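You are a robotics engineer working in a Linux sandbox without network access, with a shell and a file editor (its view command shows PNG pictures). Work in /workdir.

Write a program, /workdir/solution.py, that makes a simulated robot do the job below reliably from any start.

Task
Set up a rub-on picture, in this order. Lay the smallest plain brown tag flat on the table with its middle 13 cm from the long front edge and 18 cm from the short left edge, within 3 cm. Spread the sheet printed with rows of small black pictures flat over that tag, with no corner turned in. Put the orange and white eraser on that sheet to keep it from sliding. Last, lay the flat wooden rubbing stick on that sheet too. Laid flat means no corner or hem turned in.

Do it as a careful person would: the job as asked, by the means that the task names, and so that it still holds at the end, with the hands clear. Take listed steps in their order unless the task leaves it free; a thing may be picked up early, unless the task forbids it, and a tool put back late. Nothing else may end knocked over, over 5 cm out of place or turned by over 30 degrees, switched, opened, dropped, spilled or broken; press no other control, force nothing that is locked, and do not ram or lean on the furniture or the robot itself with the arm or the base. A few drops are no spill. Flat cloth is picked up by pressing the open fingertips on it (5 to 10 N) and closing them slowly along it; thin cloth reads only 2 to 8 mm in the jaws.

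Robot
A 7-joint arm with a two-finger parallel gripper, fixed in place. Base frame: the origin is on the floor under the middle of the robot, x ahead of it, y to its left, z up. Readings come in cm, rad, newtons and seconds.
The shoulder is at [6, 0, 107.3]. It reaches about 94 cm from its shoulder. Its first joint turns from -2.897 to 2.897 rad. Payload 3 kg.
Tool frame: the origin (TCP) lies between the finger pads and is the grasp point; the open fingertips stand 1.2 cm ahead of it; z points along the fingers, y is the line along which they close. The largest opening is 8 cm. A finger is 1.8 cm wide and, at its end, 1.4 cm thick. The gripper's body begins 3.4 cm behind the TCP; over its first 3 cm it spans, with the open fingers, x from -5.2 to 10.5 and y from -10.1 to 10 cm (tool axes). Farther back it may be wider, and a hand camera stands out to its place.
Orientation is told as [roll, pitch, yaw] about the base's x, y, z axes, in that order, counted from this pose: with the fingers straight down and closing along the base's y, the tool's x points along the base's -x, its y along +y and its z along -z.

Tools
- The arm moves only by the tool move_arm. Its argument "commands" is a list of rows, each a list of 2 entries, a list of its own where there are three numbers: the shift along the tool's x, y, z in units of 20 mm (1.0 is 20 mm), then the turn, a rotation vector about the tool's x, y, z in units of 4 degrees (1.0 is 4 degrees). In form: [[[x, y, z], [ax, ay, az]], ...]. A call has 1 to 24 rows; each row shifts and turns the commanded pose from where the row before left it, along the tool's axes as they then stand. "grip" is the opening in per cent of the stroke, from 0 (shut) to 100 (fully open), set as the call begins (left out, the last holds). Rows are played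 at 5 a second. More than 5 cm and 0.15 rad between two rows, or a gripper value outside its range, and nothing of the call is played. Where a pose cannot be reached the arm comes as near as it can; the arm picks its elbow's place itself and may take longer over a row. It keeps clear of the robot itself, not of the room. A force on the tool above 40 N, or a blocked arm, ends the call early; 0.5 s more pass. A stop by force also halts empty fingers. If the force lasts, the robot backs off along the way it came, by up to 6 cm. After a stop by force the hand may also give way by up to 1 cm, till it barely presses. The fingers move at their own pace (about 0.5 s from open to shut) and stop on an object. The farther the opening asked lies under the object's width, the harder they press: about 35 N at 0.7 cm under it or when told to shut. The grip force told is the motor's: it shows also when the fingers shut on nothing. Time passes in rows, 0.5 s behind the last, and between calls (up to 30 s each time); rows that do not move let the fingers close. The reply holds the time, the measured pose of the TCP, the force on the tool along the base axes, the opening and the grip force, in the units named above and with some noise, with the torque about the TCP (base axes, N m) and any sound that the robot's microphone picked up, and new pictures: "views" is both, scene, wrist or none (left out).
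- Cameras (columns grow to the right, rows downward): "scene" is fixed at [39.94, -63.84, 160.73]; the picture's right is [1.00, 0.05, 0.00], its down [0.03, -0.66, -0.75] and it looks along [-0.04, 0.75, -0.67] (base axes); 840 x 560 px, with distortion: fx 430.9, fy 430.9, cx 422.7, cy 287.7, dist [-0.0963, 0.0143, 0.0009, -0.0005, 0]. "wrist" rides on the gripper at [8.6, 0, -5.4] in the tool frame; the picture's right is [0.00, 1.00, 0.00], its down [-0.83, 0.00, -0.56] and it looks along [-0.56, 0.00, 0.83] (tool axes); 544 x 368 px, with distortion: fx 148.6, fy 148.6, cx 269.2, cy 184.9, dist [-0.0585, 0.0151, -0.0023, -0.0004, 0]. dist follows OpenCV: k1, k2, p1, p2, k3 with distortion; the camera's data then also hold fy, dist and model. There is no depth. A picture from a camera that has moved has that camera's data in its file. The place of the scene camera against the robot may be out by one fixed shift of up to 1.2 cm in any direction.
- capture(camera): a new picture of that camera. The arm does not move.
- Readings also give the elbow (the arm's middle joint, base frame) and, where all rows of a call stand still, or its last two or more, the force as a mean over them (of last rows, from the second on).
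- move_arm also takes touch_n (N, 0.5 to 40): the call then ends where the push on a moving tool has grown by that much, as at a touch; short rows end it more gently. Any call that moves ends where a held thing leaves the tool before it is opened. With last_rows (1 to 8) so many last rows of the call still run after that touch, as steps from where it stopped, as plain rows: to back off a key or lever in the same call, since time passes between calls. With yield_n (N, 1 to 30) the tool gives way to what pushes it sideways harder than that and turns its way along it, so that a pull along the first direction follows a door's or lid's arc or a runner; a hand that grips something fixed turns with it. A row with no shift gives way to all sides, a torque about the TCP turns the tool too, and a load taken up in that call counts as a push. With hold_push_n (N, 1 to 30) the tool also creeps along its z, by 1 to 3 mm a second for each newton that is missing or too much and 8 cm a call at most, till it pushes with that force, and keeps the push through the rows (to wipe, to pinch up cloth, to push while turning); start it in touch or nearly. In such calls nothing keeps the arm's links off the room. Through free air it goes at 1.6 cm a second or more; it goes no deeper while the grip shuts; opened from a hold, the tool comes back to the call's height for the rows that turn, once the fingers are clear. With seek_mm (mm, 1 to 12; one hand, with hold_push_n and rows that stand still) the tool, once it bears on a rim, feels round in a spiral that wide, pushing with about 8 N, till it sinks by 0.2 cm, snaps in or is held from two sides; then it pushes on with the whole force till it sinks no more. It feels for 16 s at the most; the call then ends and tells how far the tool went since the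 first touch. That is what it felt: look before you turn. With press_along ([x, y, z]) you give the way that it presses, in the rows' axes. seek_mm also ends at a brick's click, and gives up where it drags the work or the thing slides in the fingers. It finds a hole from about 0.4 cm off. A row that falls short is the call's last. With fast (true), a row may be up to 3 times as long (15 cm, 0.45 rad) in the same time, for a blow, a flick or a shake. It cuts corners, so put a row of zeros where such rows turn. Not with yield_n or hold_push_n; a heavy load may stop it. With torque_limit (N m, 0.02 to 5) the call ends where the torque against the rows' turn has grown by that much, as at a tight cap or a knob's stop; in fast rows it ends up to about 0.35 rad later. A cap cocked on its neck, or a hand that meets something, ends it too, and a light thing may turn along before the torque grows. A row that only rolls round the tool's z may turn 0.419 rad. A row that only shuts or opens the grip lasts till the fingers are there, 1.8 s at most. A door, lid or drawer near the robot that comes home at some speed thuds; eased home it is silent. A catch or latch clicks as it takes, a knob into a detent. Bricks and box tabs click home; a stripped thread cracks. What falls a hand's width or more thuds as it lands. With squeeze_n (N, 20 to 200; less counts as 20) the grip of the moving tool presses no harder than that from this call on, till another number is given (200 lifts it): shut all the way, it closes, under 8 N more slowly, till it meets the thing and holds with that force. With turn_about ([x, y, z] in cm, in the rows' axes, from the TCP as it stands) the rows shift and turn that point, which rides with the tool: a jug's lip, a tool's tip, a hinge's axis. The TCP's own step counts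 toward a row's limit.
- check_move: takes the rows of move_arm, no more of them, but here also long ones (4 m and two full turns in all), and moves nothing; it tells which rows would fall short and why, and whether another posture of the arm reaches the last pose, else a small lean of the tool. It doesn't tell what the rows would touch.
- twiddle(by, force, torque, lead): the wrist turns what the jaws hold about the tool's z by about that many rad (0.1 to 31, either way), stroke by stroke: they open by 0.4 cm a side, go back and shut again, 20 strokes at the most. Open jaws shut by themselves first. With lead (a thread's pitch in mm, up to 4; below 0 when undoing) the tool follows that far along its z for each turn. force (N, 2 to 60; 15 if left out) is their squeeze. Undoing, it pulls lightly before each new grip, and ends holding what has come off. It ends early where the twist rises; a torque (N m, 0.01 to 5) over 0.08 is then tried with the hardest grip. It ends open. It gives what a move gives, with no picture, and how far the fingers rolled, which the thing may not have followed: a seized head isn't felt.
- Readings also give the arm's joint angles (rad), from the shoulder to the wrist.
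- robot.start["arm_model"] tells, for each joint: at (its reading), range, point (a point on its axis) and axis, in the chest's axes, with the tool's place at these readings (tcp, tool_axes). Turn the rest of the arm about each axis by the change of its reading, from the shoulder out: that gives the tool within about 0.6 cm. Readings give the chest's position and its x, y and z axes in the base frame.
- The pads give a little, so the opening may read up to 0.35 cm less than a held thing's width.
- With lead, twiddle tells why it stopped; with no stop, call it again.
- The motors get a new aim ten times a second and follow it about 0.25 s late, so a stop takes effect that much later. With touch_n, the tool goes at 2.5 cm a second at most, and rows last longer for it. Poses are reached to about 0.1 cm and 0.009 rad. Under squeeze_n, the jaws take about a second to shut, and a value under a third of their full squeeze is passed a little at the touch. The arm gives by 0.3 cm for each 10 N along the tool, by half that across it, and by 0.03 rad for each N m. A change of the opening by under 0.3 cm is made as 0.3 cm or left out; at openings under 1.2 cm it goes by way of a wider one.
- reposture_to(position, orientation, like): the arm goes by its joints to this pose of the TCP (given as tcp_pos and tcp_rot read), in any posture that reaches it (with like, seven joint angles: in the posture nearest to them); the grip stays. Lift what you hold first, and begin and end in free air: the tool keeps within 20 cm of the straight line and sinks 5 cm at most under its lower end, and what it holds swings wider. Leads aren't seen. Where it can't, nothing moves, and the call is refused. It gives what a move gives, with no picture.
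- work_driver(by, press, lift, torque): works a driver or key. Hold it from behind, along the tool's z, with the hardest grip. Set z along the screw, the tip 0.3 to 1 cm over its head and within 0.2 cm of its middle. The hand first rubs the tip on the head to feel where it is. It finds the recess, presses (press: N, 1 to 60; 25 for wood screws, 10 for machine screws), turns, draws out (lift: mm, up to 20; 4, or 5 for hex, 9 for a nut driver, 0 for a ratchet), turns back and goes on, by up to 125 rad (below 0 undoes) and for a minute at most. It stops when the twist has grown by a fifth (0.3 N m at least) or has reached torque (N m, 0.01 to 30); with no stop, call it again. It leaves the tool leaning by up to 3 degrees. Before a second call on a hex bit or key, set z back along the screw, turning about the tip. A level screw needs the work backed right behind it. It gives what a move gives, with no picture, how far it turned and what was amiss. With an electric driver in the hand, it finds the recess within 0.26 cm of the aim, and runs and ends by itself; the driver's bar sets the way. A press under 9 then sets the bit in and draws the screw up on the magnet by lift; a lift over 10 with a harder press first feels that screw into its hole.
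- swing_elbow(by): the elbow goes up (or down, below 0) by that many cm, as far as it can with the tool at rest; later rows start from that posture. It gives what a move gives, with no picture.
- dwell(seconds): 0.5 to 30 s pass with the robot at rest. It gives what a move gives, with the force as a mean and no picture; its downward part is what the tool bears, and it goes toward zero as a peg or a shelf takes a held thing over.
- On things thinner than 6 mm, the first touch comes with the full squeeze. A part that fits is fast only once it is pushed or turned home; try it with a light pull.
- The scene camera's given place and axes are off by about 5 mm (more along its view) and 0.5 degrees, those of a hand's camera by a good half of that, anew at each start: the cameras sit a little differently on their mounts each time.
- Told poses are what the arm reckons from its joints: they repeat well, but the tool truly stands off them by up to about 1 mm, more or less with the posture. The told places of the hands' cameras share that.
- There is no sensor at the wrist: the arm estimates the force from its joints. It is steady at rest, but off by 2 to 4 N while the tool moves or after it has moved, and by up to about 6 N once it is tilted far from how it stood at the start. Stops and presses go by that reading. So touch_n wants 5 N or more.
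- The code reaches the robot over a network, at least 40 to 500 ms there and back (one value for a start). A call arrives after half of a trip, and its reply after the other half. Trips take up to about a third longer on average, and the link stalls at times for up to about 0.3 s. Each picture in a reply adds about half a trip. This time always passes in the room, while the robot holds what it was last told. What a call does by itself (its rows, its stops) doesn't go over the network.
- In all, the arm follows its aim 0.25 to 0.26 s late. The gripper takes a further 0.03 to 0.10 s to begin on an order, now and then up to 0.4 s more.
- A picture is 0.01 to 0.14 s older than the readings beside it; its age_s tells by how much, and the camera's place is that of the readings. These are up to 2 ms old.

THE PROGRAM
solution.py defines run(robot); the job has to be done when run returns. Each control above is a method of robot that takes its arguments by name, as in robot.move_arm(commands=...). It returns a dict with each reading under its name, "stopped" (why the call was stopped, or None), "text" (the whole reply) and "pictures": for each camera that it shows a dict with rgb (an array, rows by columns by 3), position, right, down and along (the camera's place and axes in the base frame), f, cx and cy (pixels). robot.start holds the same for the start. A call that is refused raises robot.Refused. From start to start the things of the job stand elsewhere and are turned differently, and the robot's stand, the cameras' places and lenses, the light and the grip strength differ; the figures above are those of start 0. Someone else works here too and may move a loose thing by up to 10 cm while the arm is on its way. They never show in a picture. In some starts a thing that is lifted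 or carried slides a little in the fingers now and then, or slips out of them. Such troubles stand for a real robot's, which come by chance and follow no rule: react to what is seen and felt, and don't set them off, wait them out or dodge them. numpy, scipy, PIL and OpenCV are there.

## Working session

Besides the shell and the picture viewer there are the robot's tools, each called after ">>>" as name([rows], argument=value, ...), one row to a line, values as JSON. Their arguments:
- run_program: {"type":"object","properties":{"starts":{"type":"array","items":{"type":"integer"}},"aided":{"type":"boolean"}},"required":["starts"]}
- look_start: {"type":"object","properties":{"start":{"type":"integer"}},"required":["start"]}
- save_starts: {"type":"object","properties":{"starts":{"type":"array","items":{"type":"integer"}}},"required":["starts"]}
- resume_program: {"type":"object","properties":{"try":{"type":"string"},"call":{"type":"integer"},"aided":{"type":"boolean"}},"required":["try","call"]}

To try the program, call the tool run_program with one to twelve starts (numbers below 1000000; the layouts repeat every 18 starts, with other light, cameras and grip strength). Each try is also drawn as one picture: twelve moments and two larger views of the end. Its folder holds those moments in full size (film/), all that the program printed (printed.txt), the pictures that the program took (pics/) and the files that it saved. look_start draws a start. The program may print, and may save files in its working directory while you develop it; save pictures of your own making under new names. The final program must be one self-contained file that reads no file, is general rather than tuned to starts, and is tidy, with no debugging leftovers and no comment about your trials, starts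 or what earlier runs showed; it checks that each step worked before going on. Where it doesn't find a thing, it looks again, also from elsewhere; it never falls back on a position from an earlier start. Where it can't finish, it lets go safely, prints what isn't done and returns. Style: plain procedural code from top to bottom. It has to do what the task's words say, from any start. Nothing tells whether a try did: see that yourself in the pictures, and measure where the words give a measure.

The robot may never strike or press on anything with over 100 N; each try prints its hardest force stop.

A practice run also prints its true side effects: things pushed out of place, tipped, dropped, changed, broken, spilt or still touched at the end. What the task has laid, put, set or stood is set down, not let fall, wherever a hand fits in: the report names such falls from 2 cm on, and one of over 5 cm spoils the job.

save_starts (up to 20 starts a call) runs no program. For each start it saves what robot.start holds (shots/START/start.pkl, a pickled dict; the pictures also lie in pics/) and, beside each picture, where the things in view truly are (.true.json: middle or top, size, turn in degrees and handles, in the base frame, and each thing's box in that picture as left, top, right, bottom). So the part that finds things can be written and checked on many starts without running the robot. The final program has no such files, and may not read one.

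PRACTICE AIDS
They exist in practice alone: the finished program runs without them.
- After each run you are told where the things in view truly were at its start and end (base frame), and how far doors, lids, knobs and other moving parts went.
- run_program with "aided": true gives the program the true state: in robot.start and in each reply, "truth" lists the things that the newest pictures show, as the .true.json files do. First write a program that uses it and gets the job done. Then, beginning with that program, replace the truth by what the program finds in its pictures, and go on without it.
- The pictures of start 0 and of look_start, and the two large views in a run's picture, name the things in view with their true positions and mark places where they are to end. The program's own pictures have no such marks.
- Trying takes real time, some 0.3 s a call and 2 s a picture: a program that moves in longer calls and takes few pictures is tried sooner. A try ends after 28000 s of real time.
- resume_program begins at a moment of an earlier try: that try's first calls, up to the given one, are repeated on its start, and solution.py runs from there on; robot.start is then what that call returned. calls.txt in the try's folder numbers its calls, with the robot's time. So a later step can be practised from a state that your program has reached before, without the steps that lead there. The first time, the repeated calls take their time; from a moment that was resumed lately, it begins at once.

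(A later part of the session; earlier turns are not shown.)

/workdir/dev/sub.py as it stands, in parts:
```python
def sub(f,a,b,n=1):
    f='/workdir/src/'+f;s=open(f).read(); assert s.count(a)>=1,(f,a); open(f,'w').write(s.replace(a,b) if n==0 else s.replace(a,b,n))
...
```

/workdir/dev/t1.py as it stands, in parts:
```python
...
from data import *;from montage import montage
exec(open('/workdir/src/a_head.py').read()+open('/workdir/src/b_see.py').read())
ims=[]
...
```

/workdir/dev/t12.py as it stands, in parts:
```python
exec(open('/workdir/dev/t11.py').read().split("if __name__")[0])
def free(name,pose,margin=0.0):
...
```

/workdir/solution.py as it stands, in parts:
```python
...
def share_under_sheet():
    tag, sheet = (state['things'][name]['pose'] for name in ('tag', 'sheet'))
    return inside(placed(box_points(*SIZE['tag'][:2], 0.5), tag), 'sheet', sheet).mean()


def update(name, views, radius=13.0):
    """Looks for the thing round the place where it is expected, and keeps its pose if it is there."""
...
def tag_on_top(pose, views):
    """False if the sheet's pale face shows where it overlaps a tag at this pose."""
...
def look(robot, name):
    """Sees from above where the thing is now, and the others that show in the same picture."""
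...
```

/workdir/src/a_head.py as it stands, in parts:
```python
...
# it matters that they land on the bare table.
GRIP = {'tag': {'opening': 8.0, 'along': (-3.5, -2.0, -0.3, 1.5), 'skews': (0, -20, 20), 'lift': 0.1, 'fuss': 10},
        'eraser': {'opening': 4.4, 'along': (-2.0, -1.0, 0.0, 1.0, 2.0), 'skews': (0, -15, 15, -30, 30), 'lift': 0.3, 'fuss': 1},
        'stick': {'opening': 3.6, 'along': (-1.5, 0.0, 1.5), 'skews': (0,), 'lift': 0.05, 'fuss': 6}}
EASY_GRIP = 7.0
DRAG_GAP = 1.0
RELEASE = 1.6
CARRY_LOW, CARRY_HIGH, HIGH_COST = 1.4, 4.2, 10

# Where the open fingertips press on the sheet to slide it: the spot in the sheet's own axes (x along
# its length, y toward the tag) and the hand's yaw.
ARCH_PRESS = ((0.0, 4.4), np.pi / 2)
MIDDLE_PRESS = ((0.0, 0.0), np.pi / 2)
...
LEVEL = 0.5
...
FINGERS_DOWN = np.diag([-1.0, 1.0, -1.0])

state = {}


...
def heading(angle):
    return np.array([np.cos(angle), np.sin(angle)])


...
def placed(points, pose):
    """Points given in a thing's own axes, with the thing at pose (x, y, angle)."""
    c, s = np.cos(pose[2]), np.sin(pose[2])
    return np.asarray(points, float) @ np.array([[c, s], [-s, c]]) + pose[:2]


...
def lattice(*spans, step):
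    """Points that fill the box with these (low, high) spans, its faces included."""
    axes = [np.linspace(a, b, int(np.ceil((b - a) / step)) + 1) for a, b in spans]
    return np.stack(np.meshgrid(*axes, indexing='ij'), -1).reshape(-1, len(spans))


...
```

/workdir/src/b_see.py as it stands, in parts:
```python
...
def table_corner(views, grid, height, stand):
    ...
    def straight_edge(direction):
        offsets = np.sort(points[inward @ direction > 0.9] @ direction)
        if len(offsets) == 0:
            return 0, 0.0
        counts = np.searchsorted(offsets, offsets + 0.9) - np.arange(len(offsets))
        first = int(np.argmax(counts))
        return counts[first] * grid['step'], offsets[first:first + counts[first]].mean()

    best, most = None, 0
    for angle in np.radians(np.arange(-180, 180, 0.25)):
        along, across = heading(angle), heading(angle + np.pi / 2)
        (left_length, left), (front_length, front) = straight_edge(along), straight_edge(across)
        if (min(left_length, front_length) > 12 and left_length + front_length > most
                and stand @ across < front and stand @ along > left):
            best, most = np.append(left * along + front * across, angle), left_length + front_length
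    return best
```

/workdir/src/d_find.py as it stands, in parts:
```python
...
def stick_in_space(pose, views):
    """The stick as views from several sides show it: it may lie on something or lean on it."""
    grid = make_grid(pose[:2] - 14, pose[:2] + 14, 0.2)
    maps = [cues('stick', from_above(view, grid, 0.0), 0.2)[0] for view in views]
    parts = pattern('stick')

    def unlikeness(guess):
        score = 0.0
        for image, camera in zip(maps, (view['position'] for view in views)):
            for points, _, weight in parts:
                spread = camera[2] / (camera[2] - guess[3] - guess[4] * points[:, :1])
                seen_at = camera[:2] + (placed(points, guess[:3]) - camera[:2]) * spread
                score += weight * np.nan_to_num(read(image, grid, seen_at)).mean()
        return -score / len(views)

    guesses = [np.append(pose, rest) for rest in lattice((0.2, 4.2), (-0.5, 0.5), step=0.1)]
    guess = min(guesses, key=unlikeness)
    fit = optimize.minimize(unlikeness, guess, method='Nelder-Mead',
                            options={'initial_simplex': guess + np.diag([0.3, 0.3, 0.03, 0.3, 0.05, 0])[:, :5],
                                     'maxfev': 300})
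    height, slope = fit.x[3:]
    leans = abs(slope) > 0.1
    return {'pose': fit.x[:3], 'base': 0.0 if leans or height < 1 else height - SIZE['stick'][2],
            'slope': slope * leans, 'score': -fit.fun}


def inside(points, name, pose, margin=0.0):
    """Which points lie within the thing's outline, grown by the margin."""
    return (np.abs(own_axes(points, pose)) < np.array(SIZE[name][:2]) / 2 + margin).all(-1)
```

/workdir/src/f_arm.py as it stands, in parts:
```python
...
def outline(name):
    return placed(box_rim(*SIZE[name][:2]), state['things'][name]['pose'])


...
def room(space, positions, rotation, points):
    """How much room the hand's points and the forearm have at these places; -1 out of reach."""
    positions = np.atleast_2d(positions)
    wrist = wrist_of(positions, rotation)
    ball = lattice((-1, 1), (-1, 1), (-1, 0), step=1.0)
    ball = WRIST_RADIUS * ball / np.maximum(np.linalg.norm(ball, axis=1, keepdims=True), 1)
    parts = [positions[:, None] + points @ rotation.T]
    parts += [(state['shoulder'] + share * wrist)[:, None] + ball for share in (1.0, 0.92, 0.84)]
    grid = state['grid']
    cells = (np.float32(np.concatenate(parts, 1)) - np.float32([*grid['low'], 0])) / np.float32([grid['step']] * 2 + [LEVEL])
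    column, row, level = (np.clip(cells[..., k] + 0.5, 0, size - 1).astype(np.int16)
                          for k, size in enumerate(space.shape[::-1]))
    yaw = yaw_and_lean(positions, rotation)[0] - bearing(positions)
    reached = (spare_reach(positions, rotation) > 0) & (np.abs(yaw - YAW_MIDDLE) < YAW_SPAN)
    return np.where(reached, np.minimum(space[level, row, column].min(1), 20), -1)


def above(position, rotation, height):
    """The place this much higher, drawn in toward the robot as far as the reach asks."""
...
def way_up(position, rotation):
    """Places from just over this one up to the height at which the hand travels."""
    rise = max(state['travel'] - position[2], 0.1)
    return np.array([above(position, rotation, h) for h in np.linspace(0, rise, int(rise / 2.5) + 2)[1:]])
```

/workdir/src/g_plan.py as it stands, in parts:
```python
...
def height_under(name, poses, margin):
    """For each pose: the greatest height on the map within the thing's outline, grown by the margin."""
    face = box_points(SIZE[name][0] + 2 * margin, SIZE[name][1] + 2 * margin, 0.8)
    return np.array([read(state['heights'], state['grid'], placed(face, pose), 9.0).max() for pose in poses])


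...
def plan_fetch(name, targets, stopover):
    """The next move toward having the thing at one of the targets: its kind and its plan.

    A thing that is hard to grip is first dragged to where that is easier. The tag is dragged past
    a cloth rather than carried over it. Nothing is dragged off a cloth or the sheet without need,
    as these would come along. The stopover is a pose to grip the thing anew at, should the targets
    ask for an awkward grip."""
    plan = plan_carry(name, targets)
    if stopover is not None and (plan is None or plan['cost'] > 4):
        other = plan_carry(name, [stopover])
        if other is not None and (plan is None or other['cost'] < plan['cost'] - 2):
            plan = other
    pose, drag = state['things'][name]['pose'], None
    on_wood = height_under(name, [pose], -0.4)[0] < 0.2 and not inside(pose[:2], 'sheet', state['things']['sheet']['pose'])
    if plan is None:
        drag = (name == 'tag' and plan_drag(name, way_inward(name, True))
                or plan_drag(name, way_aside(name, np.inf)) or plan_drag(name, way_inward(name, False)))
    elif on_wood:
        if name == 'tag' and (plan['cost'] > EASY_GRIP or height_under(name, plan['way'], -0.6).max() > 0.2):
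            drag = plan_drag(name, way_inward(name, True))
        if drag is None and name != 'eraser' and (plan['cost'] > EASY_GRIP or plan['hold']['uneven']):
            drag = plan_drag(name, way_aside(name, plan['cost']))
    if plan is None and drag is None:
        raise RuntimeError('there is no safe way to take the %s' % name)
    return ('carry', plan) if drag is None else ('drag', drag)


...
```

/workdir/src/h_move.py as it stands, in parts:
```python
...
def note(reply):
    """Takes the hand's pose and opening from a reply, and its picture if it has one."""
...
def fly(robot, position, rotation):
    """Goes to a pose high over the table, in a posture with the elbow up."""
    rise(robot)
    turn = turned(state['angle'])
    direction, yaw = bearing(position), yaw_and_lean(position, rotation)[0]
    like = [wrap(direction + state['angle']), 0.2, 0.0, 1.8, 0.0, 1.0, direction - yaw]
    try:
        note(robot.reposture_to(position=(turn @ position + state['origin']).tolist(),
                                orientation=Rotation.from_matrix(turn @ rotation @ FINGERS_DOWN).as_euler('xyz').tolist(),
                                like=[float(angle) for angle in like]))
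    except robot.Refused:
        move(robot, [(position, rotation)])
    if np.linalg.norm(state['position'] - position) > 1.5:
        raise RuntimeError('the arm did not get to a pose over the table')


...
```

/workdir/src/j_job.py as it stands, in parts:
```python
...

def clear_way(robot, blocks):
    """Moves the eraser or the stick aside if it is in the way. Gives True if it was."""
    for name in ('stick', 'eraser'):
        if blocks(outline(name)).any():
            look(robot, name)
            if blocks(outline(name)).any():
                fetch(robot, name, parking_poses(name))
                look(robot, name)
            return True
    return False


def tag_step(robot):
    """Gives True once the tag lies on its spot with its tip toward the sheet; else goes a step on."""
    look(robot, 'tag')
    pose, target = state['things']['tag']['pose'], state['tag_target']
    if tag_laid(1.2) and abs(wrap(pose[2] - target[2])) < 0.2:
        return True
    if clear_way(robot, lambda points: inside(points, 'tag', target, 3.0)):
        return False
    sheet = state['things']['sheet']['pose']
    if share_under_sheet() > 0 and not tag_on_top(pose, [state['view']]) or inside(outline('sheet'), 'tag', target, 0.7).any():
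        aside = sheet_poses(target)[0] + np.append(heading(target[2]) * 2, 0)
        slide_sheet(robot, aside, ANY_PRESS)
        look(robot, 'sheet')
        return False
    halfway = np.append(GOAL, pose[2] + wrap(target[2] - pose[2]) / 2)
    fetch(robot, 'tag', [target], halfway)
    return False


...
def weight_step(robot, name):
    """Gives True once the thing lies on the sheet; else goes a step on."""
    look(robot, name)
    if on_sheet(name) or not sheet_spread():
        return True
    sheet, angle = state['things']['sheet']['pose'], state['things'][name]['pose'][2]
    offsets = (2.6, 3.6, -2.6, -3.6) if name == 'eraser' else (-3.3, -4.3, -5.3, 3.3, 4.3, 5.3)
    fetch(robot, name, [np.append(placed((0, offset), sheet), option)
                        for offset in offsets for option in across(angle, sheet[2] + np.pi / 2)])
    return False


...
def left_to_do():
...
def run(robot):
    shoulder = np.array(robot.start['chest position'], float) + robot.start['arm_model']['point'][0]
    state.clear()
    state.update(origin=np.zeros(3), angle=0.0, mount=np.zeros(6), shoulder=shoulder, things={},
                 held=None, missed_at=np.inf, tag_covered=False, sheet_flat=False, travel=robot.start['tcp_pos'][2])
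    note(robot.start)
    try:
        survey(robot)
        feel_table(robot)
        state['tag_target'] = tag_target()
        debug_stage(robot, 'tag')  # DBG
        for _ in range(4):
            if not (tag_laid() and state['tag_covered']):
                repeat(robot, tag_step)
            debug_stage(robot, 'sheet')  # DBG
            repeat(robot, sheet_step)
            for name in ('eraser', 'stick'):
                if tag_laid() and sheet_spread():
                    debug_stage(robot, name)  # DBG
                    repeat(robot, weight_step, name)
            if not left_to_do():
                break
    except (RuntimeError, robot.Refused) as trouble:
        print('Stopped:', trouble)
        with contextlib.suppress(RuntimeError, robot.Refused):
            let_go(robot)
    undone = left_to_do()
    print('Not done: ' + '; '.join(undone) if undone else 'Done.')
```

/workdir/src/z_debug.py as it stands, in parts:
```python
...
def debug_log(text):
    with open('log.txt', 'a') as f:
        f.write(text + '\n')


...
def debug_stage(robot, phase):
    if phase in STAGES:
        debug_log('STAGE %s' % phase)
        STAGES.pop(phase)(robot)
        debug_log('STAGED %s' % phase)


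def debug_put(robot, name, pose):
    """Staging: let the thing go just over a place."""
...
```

```bash
cd /workdir; grep -A48 "PLAN tag carry c0.2 off\[-0.3  0. \] yaw253" runs/020_start9/log.txt | cut -c1-150
```

```text
PLAN tag carry c0.2 off[-0.3  0. ] yaw253 tilt0 skew0 from (13.8 24.9 73) to (18.0 13.0 0)
  #52 note<fly t111.2 p[13.61, 24.71, 22.98] yaw253 tilt0 F[2.0, -0.9, 0.6] w7.95/0 q1 1.45 q7 -2.31  
  #53 note<move t112.9 p[13.67, 24.66, 9.19] yaw253 tilt0 F[2.6, -0.7, 0.0] w7.95/0 q1 1.41 q7 -2.32  
  #54 note<rest t113.7 p[13.67, 24.65, 9.2] yaw254 tilt0 F[2.7, -0.1, 0.0] w7.95/0 q1 1.41 q7 -2.32  
    see tag (13.8 25.0 73) b0.0 s1.17 truth (13.6 25.0 73)
  #55 note<move t115.0 p[13.66, 24.61, 4.02] yaw254 tilt0 F[1.1, 1.0, 0.3] w7.95/0 q1 1.40 q7 -2.32  
  #56 note<rest t115.8 p[13.68, 24.6, 4.01] yaw254 tilt0 F[0.5, 0.7, -0.5] w7.95/0 q1 1.40 q7 -2.32  
    see tag (13.8 25.0 73) b0.0 s1.21 truth (13.6 25.0 73)
  #57 note<move t117.5 p[13.68, 24.81, 2.27] yaw254 tilt0 F[1.6, -0.1, -1.3] w7.95/0 q1 1.44 q7 -2.33  
  #58 note<move t119.6 p[13.71, 24.79, 1.21] yaw254 tilt0 F[1.6, 1.6, -0.5] w7.95/0 q1 1.43 q7 -2.34 stopped in row 7: the force on the tool changed b
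  #59 note<move t120.4 p[13.71, 24.8, 1.32] yaw253 tilt0 F[0.7, 0.4, -1.0] w7.95/0 q1 1.43 q7 -2.33  
  #60 note<rest t123.1 p[13.71, 24.8, 1.32] yaw253 tilt0 F[0.6, 0.3, -1.2] w5.91/18 q1 1.43 q7 -2.33  
  #61 note<move t124.3 p[13.76, 24.77, 2.7] yaw253 tilt0 F[2.7, -1.0, -1.4] w5.91/17 q1 1.43 q7 -2.33  
  #62 note<move t129.0 p[17.7, 13.08, 2.68] yaw181 tilt0 F[0.3, -0.1, -0.3] w5.91/18 q1 1.59 q7 -0.97  
  #63 note<move t131.4 p[17.68, 13.0, 1.31] yaw180 tilt0 F[1.4, 0.2, -1.0] w5.91/18 q1 1.58 q7 -0.96 stopped in row 9: the force on the tool changed b
  #64 note<move t132.3 p[17.68, 12.99, 1.4] yaw180 tilt0 F[1.0, -0.9, -0.4] w5.91/17 q1 1.58 q7 -0.97  
  #65 note<rest t133.7 p[17.68, 12.99, 1.39] yaw180 tilt0 F[0.9, -0.8, -0.3] w7.62/0 q1 1.58 q7 -0.97  
  #66 note<move t136.0 p[17.62, 13.07, 23.01] yaw180 tilt0 F[1.5, -0.5, -1.7] w7.62/0 q1 1.57 q7 -0.93  
STATE 66
  #67 note<fly t139.3 p[19.38, 9.51, 22.98] yaw299 tilt30 F[3.8, 0.9, 0.5] w7.62/0 q1 1.68 q7 -2.77  
  #68 note<rest t140.7 p[19.38, 9.51, 22.98] yaw298 tilt30 F[3.7, 1.0, 0.7] w7.99/0 q1 1.68 q7 -2.77  
    see eraser (44.0 43.3 -79) b0.0 s0.79 truth (44.3 43.5 -82)
    see tag (17.9 13.0 0) b0.0 s1.12 truth (17.7 13.0 0)
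STATE 68
  #69 note<fly t142.8 p[43.76, 17.31, 22.94] yaw263 tilt30 F[2.9, 2.6, -0.5] w7.99/0 q1 1.08 q7 -2.75  
  #70 note<rest t143.6 p[43.71, 17.31, 22.92] yaw263 tilt30 F[3.1, 2.6, -0.4] w7.99/0 q1 1.08 q7 -2.75  
    see eraser (44.2 43.3 -81) b0.0 s0.98 truth (44.3 43.5 -82)
    see sheet (44.5 17.0 107) b0.0 s1.01 truth (44.5 17.0 107)
    see tag (18.1 12.9 -0) b0.0 s0.99 truth (17.7 13.0 0)
CORNERS [0.   0.   0.16 0.12]
SHEET overlap -14.26 aside 3.87 square False covered False
  #71 note<fly t146.2 p[44.53, 17.07, 22.95] yaw197 tilt0 F[1.0, 0.5, -0.1] w7.99/0 q1 0.80 q7 -1.87  
  #72 note<move t147.9 p[44.54, 16.95, 9.2] yaw197 tilt0 F[0.0, -0.2, 0.2] w7.99/0 q1 0.80 q7 -1.88  
  #73 note<rest t148.7 p[44.54, 16.95, 9.24] yaw197 tilt0 F[0.1, -0.2, -0.1] w7.99/0 q1 0.80 q7 -1.88  
    see sheet (44.5 16.9 107) b0.0 s1.07 truth (44.5 17.0 107)
  #74 note<move t152.6 p[44.59, 16.98, 1.94] yaw197 tilt0 F[0.4, -1.2, -2.2] w7.99/0 q1 0.80 q7 -1.88  
  #75 note<move t154.3 p[44.55, 16.99, 1.28] yaw197 tilt0 F[1.4, 0.1, 0.1] w7.99/0 q1 0.80 q7 -1.88 stopped in row 5: the force on the tool changed by
  #76 note<rest t155.8 p[44.55, 17.02, 1.27] yaw197 tilt0 F[-0.1, -0.6, 9.1] w7.99/0 q1 0.80 q7 -1.88  
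  #77 note<move t160.0 p[31.79, 13.18, 1.29] yaw180 tilt0 F[1.5, -1.6, 7.3] w7.99/0 q1 0.92 q7 -1.31  
  #78 note<move t161.3 p[31.86, 13.08, 3.05] yaw180 tilt0 F[2.1, -0.1, 1.2] w7.99/0 q1 0.92 q7 -1.32  
  #79 note<move t163.3 p[31.81, 12.99, 22.99] yaw180 tilt0 F[1.6, 1.3, -1.9] w7.99/0 q1 0.92 q7 -1.33  
STATE 79
  #80 note<fly t166.2 p[30.26, 15.07, 23.02] yaw282 tilt30 F[1.0, 0.7, -0.5] w7.99/0 q1 1.31 q7 -2.83  
  #81 note<rest t167.0 p[30.27, 15.08, 23.0] yaw282 tilt30 F[1.0, 0.8, -0.4] w7.99/0 q1 1.31 q7 -2.83  
    see tag (18.0 13.0 -0) b0.0 s1.11 truth (17.7 13.0 0)
    see eraser (44.0 43.4 -79) b0.0 s0.87 truth (44.3 43.5 -82)
    see sheet (31.7 13.2 90) b0.0 s0.99 truth (31.8 13.2 90)
    see tag (18.0 13.0 -0) b0.0 s1.11 truth (17.7 13.0 0)
CORNERS [0.24 0.   0.08 0.2 ]
```

```bash
cd /workdir; grep -A45 "^STATE 79" runs/020_start9/log.txt | cut -c1-150 | tail -38; echo; grep -n "DBG" src/*.py | wc -l
```

```text
SHEET overlap -1.36 aside 0.11 square True covered False
  #82 note<fly t170.8 p[27.31, 13.17, 22.96] yaw180 tilt0 F[1.0, 0.4, 0.3] w7.99/0 q1 1.15 q7 -1.17  
  #83 note<move t172.4 p[27.29, 13.18, 9.16] yaw180 tilt0 F[1.3, 0.0, 0.8] w7.99/0 q1 1.14 q7 -1.18  
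  #84 note<rest t173.2 p[27.3, 13.16, 9.19] yaw180 tilt0 F[1.4, -0.3, 0.7] w7.99/0 q1 1.14 q7 -1.18  
    see sheet (31.8 13.1 90) b0.0 s1.09 truth (31.8 13.2 90)
    see tag (18.0 13.0 0) b0.0 s1.19 truth (17.7 13.0 0)
  #85 note<move t177.2 p[27.4, 13.14, 2.01] yaw180 tilt0 F[1.6, 0.0, 0.2] w7.99/0 q1 1.13 q7 -1.18  
  #86 note<move t179.2 p[27.4, 13.2, 1.28] yaw180 tilt0 F[1.1, -0.5, -1.1] w7.99/0 q1 1.12 q7 -1.18 stopped in row 7: the force on the tool changed by
  #87 note<rest t180.7 p[27.36, 13.28, 1.28] yaw180 tilt0 F[-0.5, -3.2, 11.6] w7.99/0 q1 1.12 q7 -1.18  
  #88 note<rest t182.3 p[27.37, 13.28, 1.28] yaw180 tilt0 F[1.8, 2.7, 14.5] w7.33/0 q1 1.12 q7 -1.18  
  #89 note<move t184.9 p[24.31, 13.13, 1.27] yaw180 tilt0 F[-0.2, -0.2, 13.1] w7.29/0 q1 1.15 q7 -1.11  
  #90 note<move t186.7 p[24.35, 12.93, 2.72] yaw180 tilt0 F[2.5, 1.2, -0.3] w7.33/0 q1 1.15 q7 -1.12  
  #91 note<move t188.7 p[24.33, 12.87, 22.97] yaw180 tilt0 F[1.4, 1.1, 0.2] w7.33/0 q1 1.13 q7 -1.14  
STATE 91
  #92 note<fly t191.8 p[27.42, 14.0, 22.96] yaw286 tilt30 F[3.7, 0.7, -1.3] w7.33/0 q1 1.45 q7 -2.77  
  #93 note<rest t192.6 p[27.42, 13.99, 22.98] yaw286 tilt30 F[3.3, 0.8, -1.4] w7.99/0 q1 1.45 q7 -2.77  
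    see tag (8.9 11.7 1) b0.0 s1.17 truth (8.7 11.8 1)
    see eraser (44.0 43.3 -79) b0.0 s0.84 truth (44.3 43.5 -82)
    see sheet (28.6 12.9 90) b0.0 s1.00 truth (28.6 13.0 90)
    see tag (8.9 11.7 1) b0.0 s1.17 truth (8.7 11.8 1)
CORNERS [0.12 0.   0.08 0.2 ]
SHEET overlap -7.30 aside 0.83 square True covered False
STATE 93
  #94 note<fly t194.7 p[14.1, 5.04, 23.0] yaw308 tilt30 F[2.9, 0.3, 1.4] w7.99/0 q1 1.88 q7 -2.73  
  #95 note<rest t195.6 p[14.12, 5.05, 23.01] yaw308 tilt30 F[2.9, 0.1, 1.1] w7.99/0 q1 1.88 q7 -2.73  
    see eraser (44.0 43.3 -78) b0.0 s0.75 truth (44.3 43.5 -82)
    see tag (8.8 11.7 1) b0.0 s1.15 truth (8.7 11.8 1)
  #96 note<fly t198.8 p[28.58, 12.91, 22.96] yaw180 tilt0 F[-1.2, 0.4, -0.1] w7.99/0 q1 1.15 q7 -1.19  
  #97 note<move t200.6 p[28.6, 12.9, 9.24] yaw180 tilt0 F[0.0, 0.6, -0.6] w7.99/0 q1 1.14 q7 -1.20  
  #98 note<rest t201.4 p[28.59, 12.89, 9.25] yaw180 tilt0 F[0.2, 0.6, -0.6] w7.99/0 q1 1.14 q7 -1.20  
    see sheet (28.7 12.9 90) b0.0 s1.07 truth (28.6 13.0 90)
  #99 note<move t205.2 p[28.62, 12.92, 1.92] yaw180 tilt0 F[1.9, -1.2, -0.4] w7.99/0 q1 1.13 q7 -1.19  
  #100 note<move t207.0 p[28.63, 12.93, 1.28] yaw180 tilt0 F[2.9, -0.1, 2.4] w7.99/0 q1 1.13 q7 -1.21 stopped in row 5: the force on the tool changed 
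  #101 note<rest t208.4 p[28.61, 12.96, 1.28] yaw180 tilt0 F[2.8, 0.0, 5.1] w7.99/0 q1 1.13 q7 -1.21  
  #102 note<move t210.5 p[33.9, 13.03, 1.29] yaw180 tilt0 F[3.4, 2.2, 6.8] w7.99/0 q1 1.06 q7 -1.31  
  #103 note<move t211.7 p[33.93, 12.96, 3.01] yaw180 tilt0 F[0.9, -0.1, 0.9] w7.99/0 q1 1.06 q7 -1.31  
  #104 note<move t213.8 p[33.92, 12.99, 23.0] yaw180 tilt0 F[1.0, 0.7, -0.7] w7.99/0 q1 1.05 q7 -1.31  
  #105 note<fly t216.5 p[32.3, 15.69, 23.0] yaw279 tilt30 F[2.4, -1.3, 0.0] w7.99/0 q1 1.37 q7 -2.74  

15
```

```bash
cd /workdir; cat > /tmp/e2.py <<'EOF'
import sys
sys.path.insert(0,'/workdir/dev')
from sub import *
sub('a_head.py',"""GRIP = {'tag': {'opening': 8.0, 'along': (-3.5, -2.0, -0.3, 1.5), 'skews': (0, -20, 20), 'lift': 0.1, 'fuss': 10},
        'eraser': {'opening': 4.4, 'along': (-2.0, -1.0, 0.0, 1.0, 2.0), 'skews': (0, -15, 15, -30, 30), 'lift': 0.3, 'fuss': 1},
        'stick': {'opening': 3.6, 'along': (-1.5, 0.0, 1.5), 'skews': (0,), 'lift': 0.05, 'fuss': 6}}
EASY_GRIP = 7.0
DRAG_GAP = 1.0
RELEASE = 1.6
CARRY_LOW, CARRY_HIGH, HIGH_COST = 1.4, 4.2, 10
""","""GRIP = {'tag': {'opening': 8.0, 'along': (-3.5, -2.0, -0.3, 1.5), 'skews': (0, -20, 20), 'lift': 0.1, 'fuss': 10},
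        'eraser': {'opening': 4.4, 'along': (-2, -1, 0, 1, 2), 'skews': (0, -15, 15, -30, 30), 'lift': 0.3, 'fuss': 1},
        'stick': {'opening': 3.6, 'along': (-1.5, 0.0, 1.5), 'skews': (0,), 'lift': 0.05, 'fuss': 6}}

# The highest cost of a grip that counts as easy, the gap that a dragged thing keeps from others,
# and how much wider than a thing the fingers open to let go of it.
EASY_GRIP, DRAG_GAP, RELEASE = 7.0, 1.0, 1.6

# The two heights at which things are carried, and the cost of the greater one for each cm of way.
CARRY_LOW, CARRY_HIGH, HIGH_COST = 1.4, 4.2, 10
""")
sub('a_head.py',"""state = {}
""","""# What is known so far: the table's frame, the hand's pose, the latest view, the things and the map.
state = {}
""")
sub('b_see.py',"""        along, across = heading(angle), heading(angle + np.pi / 2)
        (left_length, left), (front_length, front) = straight_edge(along), straight_edge(across)
        if (min(left_length, front_length) > 12 and left_length + front_length > most
                and stand @ across < front and stand @ along > left):
            best, most = np.append(left * along + front * across, angle), left_length + front_length
""","""        along, away = heading(angle), heading(angle + np.pi / 2)
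        (left_length, left), (front_length, front) = straight_edge(along), straight_edge(away)
        if (min(left_length, front_length) > 12 and left_length + front_length > most
                and stand @ away < front and stand @ along > left):
            best, most = np.append(left * along + front * away, angle), left_length + front_length
""")
sub('d_find.py',"[np.append(pose, rest) for rest in lattice(","[np.append(pose, lie) for lie in lattice(")
sub('f_arm.py',"""    rise = max(state['travel'] - position[2], 0.1)
    return np.array([above(position, rotation, h) for h in np.linspace(0, rise, int(rise / 2.5) + 2)[1:]])""",
"""    climb = max(state['travel'] - position[2], 0.1)
    return np.array([above(position, rotation, h) for h in np.linspace(0, climb, int(climb / 2.5) + 2)[1:]])""")
sub('f_arm.py',"""    cells = (np.float32(np.concatenate(parts, 1)) - np.float32([*grid['low'], 0])) / np.float32([grid['step']] * 2 + [LEVEL])
""","""    low, spacing = np.float32([*grid['low'], 0]), np.float32([grid['step'], grid['step'], LEVEL])
    cells = (np.float32(np.concatenate(parts, 1)) - low) / spacing
""")
sub('g_plan.py',"""    pose, drag = state['things'][name]['pose'], None
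    on_wood = height_under(name, [pose], -0.4)[0] < 0.2 and not inside(pose[:2], 'sheet', state['things']['sheet']['pose'])
""","""    pose, sheet, drag = state['things'][name]['pose'], state['things']['sheet']['pose'], None
    on_wood = height_under(name, [pose], -0.4)[0] < 0.2 and not inside(pose[:2], 'sheet', sheet)
""")
sub('h_move.py',"""    try:
        note(robot.reposture_to(position=(turn @ position + state['origin']).tolist(),
                                orientation=Rotation.from_matrix(turn @ rotation @ FINGERS_DOWN).as_euler('xyz').tolist(),
                                like=[float(angle) for angle in like]))
""","""    orientation = Rotation.from_matrix(turn @ rotation @ FINGERS_DOWN).as_euler('xyz')
    try:
        note(robot.reposture_to(position=(turn @ position + state['origin']).tolist(),
                                orientation=orientation.tolist(), like=[float(angle) for angle in like]))
""")
sub('j_job.py',"""    sheet = state['things']['sheet']['pose']
    if share_under_sheet() > 0 and not tag_on_top(pose, [state['view']]) or inside(outline('sheet'), 'tag', target, 0.7).any():
""","""    under_sheet = share_under_sheet() > 0 and not tag_on_top(pose, [state['view']])
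    if under_sheet or inside(outline('sheet'), 'tag', target, 0.7).any():
""")
sub('j_job.py',"""def clear_way(robot, blocks):
    \"\"\"Moves the eraser or the stick aside if it is in the way. Gives True if it was.\"\"\"
    for name in ('stick', 'eraser'):
""","""def clear_way(robot, blocks, names=('stick', 'eraser')):
    \"\"\"Moves the stick or the eraser aside if it is in the way. Gives True if it was.\"\"\"
    for name in names:
""")
sub('j_job.py',"""    \"\"\"Gives True once the thing lies on the sheet; else goes a step on.\"\"\"
""","""    \"\"\"Gives True once the thing lies on the sheet; else goes a step on.

    The stick comes last, so it is taken off again should the eraser have to be put back.\"\"\"
""")
sub('j_job.py',"""    offsets = (2.6,""","""    if name == 'eraser' and clear_way(robot, lambda points: inside(points, 'sheet', sheet), ['stick']):
        return False
    offsets = (2.6,""")
sub('j_job.py',"""            if not left_to_do():
                break
    except (RuntimeError, robot.Refused) as trouble:""","""            debug_stage(robot, 'end')  # DBG
            if not left_to_do():
                break
    except Exception as trouble:""")
EOF
python /tmp/e2.py; python dev/build.py final; python dev/lint.py; python dev/build.py; cat >> solution.py <<'EOF'


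def _stage3(robot):
    k = int(abs(state['origin'][1] / 3.5)) % 3
    sheet = state['things']['sheet']['pose']
    pose = np.append(placed([(0, 9.5), (8.5, 5), (-2, 7.4)][k], sheet), sheet[2] + [0.3, -0.4, 0.1][k])
    debug_log('staging to %s' % pose)
    debug_put(robot, 'eraser', pose)
    look(robot, 'stick')


STAGES.update(end=_stage3)
EOF
```

```text
1539 lines
unused global run
[]
[]
1694 lines
```

>>> run_program(starts=[126,128,143], aided=true)

```text
start 126: the program ran to its end; ended at 538 s after 254 calls; force stops 1, the hardest at 40 N; side effects: none; picture: runs/023_start126/film.png
truly, at the start (base frame, cm): small tag middle [18.2, 60.4, 90.1], turned -45.0 degrees; near left table corner top [14.1, 45.3, 90.0], turned -45.0 degrees; rub-on transfer sheet middle [36.1, 29.0, 90.0], its own corners [[24.6, 23.2, 90.1], [37.7, 16.2, 90.0], [47.5, 34.8, 90.0], [34.5, 41.7, 90.1]], 100% lying open; eraser middle [55.2, 29.3, 90.6], turned 17.0 degrees; wooden rubbing stick middle [50.9, 18.4, 93.1], turned -45.0 degrees; sanding block middle [50.9, 18.4, 91.5], turned 45.0 degrees
truly, at the end (base frame, cm): small tag middle [14.4, 45.3, 90.1], turned -135.0 degrees; near left table corner top [14.1, 45.3, 90.0], turned -45.0 degrees; rub-on transfer sheet middle [14.5, 45.4, 90.2], its own corners [[2.0, 42.4, 90.0], [13.1, 32.7, 90.0], [27.0, 48.4, 90.0], [15.9, 58.2, 90.0]], 100% lying open; eraser middle [12.6, 47.3, 90.9], turned 49.0 degrees; wooden rubbing stick middle [17.1, 43.4, 90.4], turned -132.0 degrees; mister button middle [22.3, 69.6, 103.4], slid to -0.0 (shut 0.0, open 0.7); cotton rag middle [38.1, 53.6, 90.1], its own corners [[27.3, 56.7, 90.1], [42.2, 43.5, 90.1], [42.6, 43.7, 90.3], [27.6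, 56.6, 90.3]], 53% lying open; water mister middle [22.3, 69.6, 96.0], turned -45.0 degrees
truly, parts that move: mister button slides from 0 (shut) to 7 (open) mm: -0 at the start, -0 to -0 on the way, -0 at the end
mishap: the tag is not where it was
Done.

start 128: the program ran to its end; ended at 476 s after 246 calls; force stops 0; side effects: none; picture: runs/023_start128/film.png
truly, at the start (base frame, cm): small tag middle [17.5, 67.5, 90.1], turned -45.0 degrees; near left table corner top [14.1, 52.3, 90.0], turned -45.0 degrees; rub-on transfer sheet middle [36.0, 36.1, 90.0], its own corners [[24.6, 30.3, 90.1], [37.7, 23.3, 90.0], [47.5, 41.9, 90.0], [34.4, 48.8, 90.1]], 100% lying open; eraser middle [49.3, 48.4, 90.6], turned 5.0 degrees; wooden rubbing stick middle [50.9, 25.5, 93.1], turned -45.0 degrees; mister button middle [22.2, 76.7, 103.4], slid to -0.0 (shut 0.0, open 0.7); water mister middle [22.2, 76.7, 96.0], turned -45.0 degrees; cotton rag middle [38.1, 60.7, 90.1], its own corners [[27.3, 63.8, 90.1], [42.2, 50.6, 90.1], [42.6, 50.8, 90.3], [27.6, 63.7, 90.3]], 53% lying open
truly, at the end (base frame, cm): small tag middle [14.3, 52.2, 90.1], turned -135.0 degrees; near left table corner top [14.1, 52.3, 90.0], turned -45.0 degrees; rub-on transfer sheet middle [13.6, 53.1, 90.2], its own corners [[0.9, 50.9, 90.0], [11.5, 40.5, 90.0], [26.2, 55.4, 90.0], [15.7, 65.8, 90.0]], 100% lying open; eraser middle [12.2, 54.6, 90.9], turned 44.0 degrees; wooden rubbing stick middle [16.1, 50.8, 90.4], turned 45.0 degrees; mister button middle [22.2, 76.7, 103.4], slid to -0.0 (shut 0.0, open 0.7); cotton rag middle [38.1, 60.7, 90.1], its own corners [[27.3, 63.8, 90.1], [42.2, 50.6, 90.1], [42.6, 50.8, 90.3], [27.6, 63.7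, 90.3]], 53% lying open; water mister middle [22.2, 76.7, 96.0], turned -45.0 degrees
truly, parts that move: mister button slides from 0 (shut) to 7 (open) mm: -0 at the start, -0 to -0 on the way, -0 at the end
Done.

start 143: the program ran to its end; ended at 1005 s after 511 calls; force stops 0; side effects: none; picture: runs/023_start143/film.png
truly, at the start (base frame, cm): small tag middle [31.8, 83.4, 90.1], turned -45.0 degrees; near left table corner top [14.1, 59.4, 90.0], turned -45.0 degrees; rub-on transfer sheet middle [36.1, 43.1, 90.0], its own corners [[24.6, 37.3, 90.1], [37.7, 30.4, 90.0], [47.5, 48.9, 90.0], [34.5, 55.9, 90.1]], 100% lying open; eraser middle [54.3, 47.2, 90.6], turned 101.0 degrees; wooden rubbing stick middle [50.9, 32.5, 93.1], turned -45.0 degrees; sanding block middle [50.9, 32.5, 91.5], turned 45.0 degrees
truly, at the end (base frame, cm): small tag middle [14.5, 59.2, 90.1], turned -135.0 degrees; near left table corner top [14.1, 59.4, 90.0], turned -45.0 degrees; rub-on transfer sheet middle [14.4, 58.8, 90.2], its own corners [[1.7, 56.6, 90.0], [12.2, 46.2, 90.0], [27.0, 61.0, 90.0], [16.6, 71.5, 90.0]], 100% lying open; eraser middle [7.5, 62.1, 90.6], turned 51.0 degrees; wooden rubbing stick middle [16.8, 56.1, 90.8], turned 46.0 degrees; sanding block middle [50.6, 32.2, 91.5], turned 45.0 degrees; cotton rag middle [38.1, 67.7, 90.1], its own corners [[27.3, 70.8, 90.1], [42.2, 57.6, 90.1], [42.6, 57.9, 90.3], [27.6, 70.8, 90.3]], 53% lying open; white backing paper middle [63.3, 58.8, 90.0], its own corners [[50.6, 56.8, 90.0], [60.9, 46.2, 90.0], [76.0, 60.9, 90.0], [65.6, 71.5, 90.0]], 100% lying open; sponge middle [51.3, 73.9, 91.6]; mister button middle [22.3, 83.8, 103.4], slid to -0.0 (shut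 0.0, open 0.7)
truly, parts that move: mister button slides from 0 (shut) to 7 (open) mm: -0 at the start, -0 to -0 on the way, -0 at the end
mishap: the fingers missed the stick
mishap: the stick is not to be seen
mishap: the stick is not to be seen
mishap: the stick is not to be seen
mishap: the stick is not to be seen
mishap: the stick is not to be seen
mishap: the stick is not to be seen
mishap: the stick is not to be seen
mishap: the stick is not to be seen
mishap: the stick is not to be seen
mishap: the stick is not to be seen
mishap: the stick is not to be seen
mishap: the stick is not to be seen
Stopped: the stick is not to be seen
Not done: the eraser on the sheet
```

```bash
cd /workdir; for s in 126 128; do echo == $s; grep -E "PLAN|MISHAP|STAGE|staging|its limit" runs/023_start$s/log.txt | cut -c1-200; done; grep -A75 "STAGED end" runs/023_start143/log.txt | cut -c1-170
```

```text
== 126
PLAN tag carry c0.2 off[-0.3  0. ] yaw90 tilt0 skew0 from (9.9 26.5 90) to (18.0 13.0 45)
PLAN tag carry c0.2 off[-0.3  0. ] yaw225 tilt0 skew0 from (18.0 13.2 45) to (18.0 13.0 0)
MISHAP the tag is not where it was
PLAN tag carry c0.2 off[-0.3  0. ] yaw221 tilt0 skew0 from (11.0 15.8 41) to (18.0 13.0 0)
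PLAN eraser carry c1.0 off[1. 0.] yaw62 tilt0 skew0 from (58.0 30.7 62) to (15.6 13.2 91)
PLAN stick carry c0.0 off[0. 0.] yaw180 tilt0 skew0 from (62.7 19.9 180) to (21.2 13.4 94)
STAGE end
staging to [12.37320969 21.43598531  1.23397247]
STAGED end
PLAN stick carry c0.0 off[0. 0.] yaw93 tilt0 skew0 from (21.1 13.5 93) to (48.0 14.0 90)
  #211 note<move t444.0 p[48.05, 13.87, 1.21] yaw90 tilt0 F[0.8, 1.1, -0.8] w0.90/25 q1 0.92 q7 -0.04 stopped in row 12: the force on the tool passed its limit at 40 N (the readings are from a 
PLAN eraser carry c0.0 off[0. 0.] yaw72 tilt0 skew0 from (12.4 21.2 72) to (15.3 13.1 94)
PLAN stick carry c0.0 off[0. 0.] yaw90 tilt0 skew0 from (47.9 13.6 90) to (21.1 13.5 93)
== 128
PLAN tag carry c0.2 off[-0.3  0. ] yaw90 tilt0 skew0 from (9.3 26.0 90) to (18.0 13.0 45)
PLAN tag carry c0.2 off[-0.3  0. ] yaw225 tilt0 skew0 from (18.1 13.0 45) to (18.0 13.0 0)
PLAN eraser carry c0.0 off[0. 0.] yaw51 tilt0 skew0 from (45.3 35.1 51) to (15.6 13.1 88)
PLAN stick carry c0.0 off[0. 0.] yaw180 tilt0 skew0 from (62.5 20.0 180) to (20.8 13.1 -90)
STAGE end
staging to [ 7.95333733 13.17772592  1.86280263]
STAGED end
PLAN stick carry c0.0 off[0. 0.] yaw270 tilt0 skew0 from (21.0 13.5 -90) to (48.0 14.0 -90)
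PLAN eraser carry c1.0 off[0. 0.] yaw105 tilt0 skew0 from (8.2 12.8 105) to (14.6 13.1 90)
PLAN stick carry c0.0 off[0. 0.] yaw270 tilt0 skew0 from (48.0 14.3 -90) to (20.0 13.1 -90)
STAGED end
STATE 182
  #183 note<fly t417.2 p[23.04, 5.14, 23.94] yaw301 tilt30 F[-2.2, 1.4, 0.6] w8.00/0 q1 1.81 q7 -2.81  
  #184 note<rest t418.2 p[23.04, 5.12, 23.92] yaw301 tilt30 F[-2.0, 1.5, 0.5] w8.00/0 q1 1.81 q7 -2.81  
    see tag (12.6 16.2 0) b0.0 s0.21 truth (18.2 13.0 -1)
    see eraser (11.4 10.1 98) b0.0 s0.83 truth (11.2 10.3 96)
    see stick (21.8 12.1 90) b0.0 s0.86 truth (21.8 12.3 90)
    see sheet (18.5 12.6 90) b0.0 s0.97 truth (18.3 12.8 90)
    see tag (12.6 16.2 0) b0.0 s0.21 truth (18.2 13.0 -1)
CORNERS [0.2 0.  0.  0. ]
SHEET overlap 12.30 aside -0.28 square True covered True
STATE 184
  #185 note<fly t420.4 p[16.75, 3.19, 23.86] yaw308 tilt30 F[0.2, 0.0, 0.3] w8.00/0 q1 1.91 q7 -2.86  
  #186 note<rest t421.4 p[16.8, 3.18, 23.88] yaw308 tilt30 F[-0.5, 0.6, 0.4] w8.00/0 q1 1.91 q7 -2.86  
    see sheet (18.5 12.6 90) b0.0 s0.97 truth (18.3 12.8 90)
    see tag (11.7 15.2 -134) b0.0 s0.21 truth (18.2 13.0 -1)
    see stick (21.9 12.1 91) b0.0 s0.89 truth (21.8 12.3 90)
    see eraser (11.3 10.1 96) b0.0 s0.85 truth (11.2 10.3 96)
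  #187 note<fly t423.6 p[26.17, 4.47, 23.91] yaw299 tilt30 F[-1.4, 1.1, 1.5] w8.00/0 q1 1.78 q7 -2.76  
  #188 note<rest t424.6 p[26.14, 4.49, 23.88] yaw299 tilt30 F[-1.5, 1.1, 0.8] w8.00/0 q1 1.78 q7 -2.76  
    see sheet (18.5 12.6 90) b0.0 s0.99 truth (18.3 12.8 90)
    see tag (12.0 16.3 1) b0.0 s0.21 truth (18.2 13.0 -1)
    see eraser (11.5 10.1 99) b0.0 s0.92 truth (11.2 10.3 96)
    see stick (21.9 12.1 91) b0.0 s0.78 truth (21.8 12.3 90)
PLAN stick carry c0.0 off[0. 0.] yaw91 tilt0 skew0 from (21.9 12.1 91) to (48.0 12.0 90)
  #189 note<fly t432.2 p[21.86, 12.12, 23.94] yaw91 tilt0 F[-0.5, 1.2, 0.6] w8.00/0 q1 1.39 q7 0.59  
  #190 note<move t434.0 p[21.83, 12.16, 9.15] yaw91 tilt0 F[-0.9, 1.5, 0.4] w3.61/0 q1 1.36 q7 0.58  
  #191 note<rest t435.0 p[21.85, 12.16, 9.16] yaw91 tilt0 F[-1.0, 1.4, 0.1] w3.61/0 q1 1.36 q7 0.58  
    see stick (21.8 12.6 90) b0.0 s1.05 truth (21.8 12.3 90)
  #192 note<move t436.5 p[21.9, 12.15, 4.02] yaw91 tilt0 F[-1.7, 0.2, -0.2] w3.61/0 q1 1.35 q7 0.59  
  #193 note<rest t437.5 p[21.9, 12.11, 3.99] yaw91 tilt0 F[-1.8, 0.1, -0.4] w3.61/0 q1 1.35 q7 0.59  
    see stick (21.8 12.6 90) b0.0 s1.01 truth (21.8 12.3 90)
  #194 note<move t439.3 p[21.78, 12.66, 2.22] yaw90 tilt0 F[0.4, 0.8, -1.1] w3.61/0 q1 1.35 q7 0.60  
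  #195 note<move t441.1 p[21.76, 12.64, 1.61] yaw91 tilt0 F[-1.5, 0.4, -1.4] w3.61/0 q1 1.35 q7 0.60 stopped in row 5: the force on the tool changed by as much as was ask
  #196 note<move t442.1 p[21.75, 12.58, 1.62] yaw90 tilt0 F[-0.2, 0.4, 0.0] w3.61/0 q1 1.35 q7 0.61  
  #197 note<rest t448.9 p[21.77, 12.59, 1.62] yaw90 tilt0 F[-0.2, 0.4, -0.2] w0.18/5 q1 1.35 q7 0.61  
MISHAP the fingers missed the stick
STATE 197
  #198 note<rest t450.6 p[21.77, 12.59, 1.62] yaw90 tilt0 F[-0.2, 0.4, -0.1] w2.58/0 q1 1.35 q7 0.61  
  #199 note<move t453.0 p[21.93, 12.7, 23.86] yaw90 tilt0 F[-0.9, 0.8, -0.3] w2.58/0 q1 1.31 q7 0.60  
  #200 note<fly t458.6 p[16.88, 3.17, 23.89] yaw308 tilt30 F[-2.6, 0.4, 1.3] w2.58/0 q1 1.92 q7 -2.84  
  #201 note<rest t460.0 p[16.88, 3.17, 23.89] yaw308 tilt30 F[-2.1, 0.4, 1.4] w8.00/0 q1 1.92 q7 -2.85  
    see sheet (18.4 12.6 90) b0.0 s0.97 truth (18.3 12.8 90)
    see tag (12.5 16.2 2) b0.0 s0.20 truth (18.1 13.1 0)
    see stick (22.1 12.5 91) b0.0 s0.40 truth (21.9 12.6 91)
    see eraser (11.2 10.0 97) b0.0 s0.86 truth (11.1 10.2 96)
  #202 note<fly t461.9 p[26.01, 4.92, 23.92] yaw299 tilt30 F[-1.9, -0.1, -0.3] w8.00/0 q1 1.77 q7 -2.78  
  #203 note<rest t462.9 p[25.99, 4.89, 23.86] yaw299 tilt30 F[-1.8, 0.9, 0.3] w8.00/0 q1 1.76 q7 -2.78  
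    see sheet (18.3 12.6 90) b0.0 s0.99 truth (18.3 12.8 90)
    see tag (23.8 13.4 90) b0.0 s0.25 truth (18.1 13.1 0)
    see eraser (11.4 10.0 98) b0.0 s0.92 truth (11.1 10.2 96)
    see stick (18.2 23.5 -2) b0.0 s0.26 truth (21.9 12.6 91)
  #204 note<fly t465.2 p[37.06, 8.08, 23.86] yaw285 tilt30 F[-2.6, 0.4, 0.0] w8.00/0 q1 1.57 q7 -2.71  
  #205 note<rest t466.2 p[37.03, 8.06, 23.87] yaw285 tilt30 F[-2.8, 0.5, 0.0] w8.00/0 q1 1.57 q7 -2.71  
    see stick (17.7 23.5 -1) b0.0 s0.29 truth (21.9 12.6 91)
    see stick (17.7 23.6 -0) b0.0 s0.32 truth (21.9 12.6 91)
  #206 note<fly t468.8 p[19.37, -4.59, 23.84] yaw312 tilt30 F[-1.4, 1.0, 0.2] w8.00/0 q1 1.90 q7 -2.82  
  #207 note<rest t469.8 p[19.37, -4.57, 23.84] yaw312 tilt30 F[-1.4, 1.0, 0.2] w8.00/0 q1 1.90 q7 -2.82  
    see stick (17.9 23.5 179) b0.0 s0.28 truth (21.9 12.6 91)
    see stick (22.0 12.6 91) b0.0 s0.33 truth (21.9 12.6 91)
  #208 note<fly t473.1 p[62.28, 15.53, 23.88] yaw254 tilt30 F[-2.7, 1.7, -0.9] w8.00/0 q1 1.19 q7 -2.69  
  #209 note<rest t474.9 p[62.34, 15.56, 23.9] yaw254 tilt30 F[-2.8, 2.0, -0.4] w8.00/0 q1 1.19 q7 -2.70  
  #210 note<fly t477.4 p[56.91, 39.37, 23.87] yaw261 tilt30 F[-1.4, 0.6, -0.2] w8.00/0 q1 0.50 q7 -2.94  
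  #211 note<rest t478.4 p[56.91, 39.35, 23.89] yaw261 tilt30 F[-1.5, 0.6, -0.1] w8.00/0 q1 0.50 q7 -2.94  
  #212 note<fly t480.0 p[36.06, 39.18, 23.88] yaw277 tilt30 F[-1.8, 0.1, 0.9] w8.00/0 q1 0.79 q7 -2.93  
  #213 note<rest t481.0 p[36.22, 39.2, 23.91] yaw277 tilt30 F[-1.6, 0.9, 0.0] w8.00/0 q1 0.79 q7 -2.94  
  #214 note<fly t482.9 p[23.05, 41.27, 23.84] yaw286 tilt30 F[-1.5, 1.3, -0.3] w8.00/0 q1 1.14 q7 -3.00  
  #215 note<rest t483.9 p[23.07, 41.28, 23.85] yaw286 tilt30 F[-1.1, 0.7, -0.3] w8.00/0 q1 1.14 q7 -3.00  
  #216 note<fly t485.3 p[6.87, 32.37, 23.85] yaw299 tilt30 F[-1.7, 1.5, -0.1] w8.00/0 q1 1.29 q7 -2.96  
  #217 note<rest t486.3 p[6.88, 32.42, 23.9] yaw299 tilt30 F[-2.2, 0.3, -0.8] w8.00/0 q1 1.29 q7 -2.96  
  #218 note<fly t488.5 p[20.45, 27.37, 23.89] yaw292 tilt30 F[-1.5, 1.2, -0.5] w8.00/0 q1 0.92 q7 -2.94  
  #219 note<rest t489.5 p[20.48, 27.41, 23.9] yaw292 tilt30 F[-1.3, 0.2, -0.1] w8.00/0 q1 0.92 q7 -2.94  
  #220 note<fly t491.8 p[0.68, 18.05, 23.88] yaw309 tilt30 F[-0.1, -0.9, 0.7] w8.00/0 q1 1.50 q7 -2.99  
  #221 note<rest t492.7 p[0.68, 18.05, 23.87] yaw309 tilt30 F[-0.1, -0.9, 0.6] w8.00/0 q1 1.50 q7 -2.99  
  #222 note<fly t495.1 p[22.06, 9.64, 23.89] yaw299 tilt30 F[-2.0, 0.5, 0.3] w8.00/0 q1 1.74 q7 -2.89  
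  #223 note<rest t496.1 p[22.01, 9.65, 23.9] yaw299 tilt30 F[-2.4, 1.0, 0.1] w8.00/0 q1 1.74 q7 -2.89  
```

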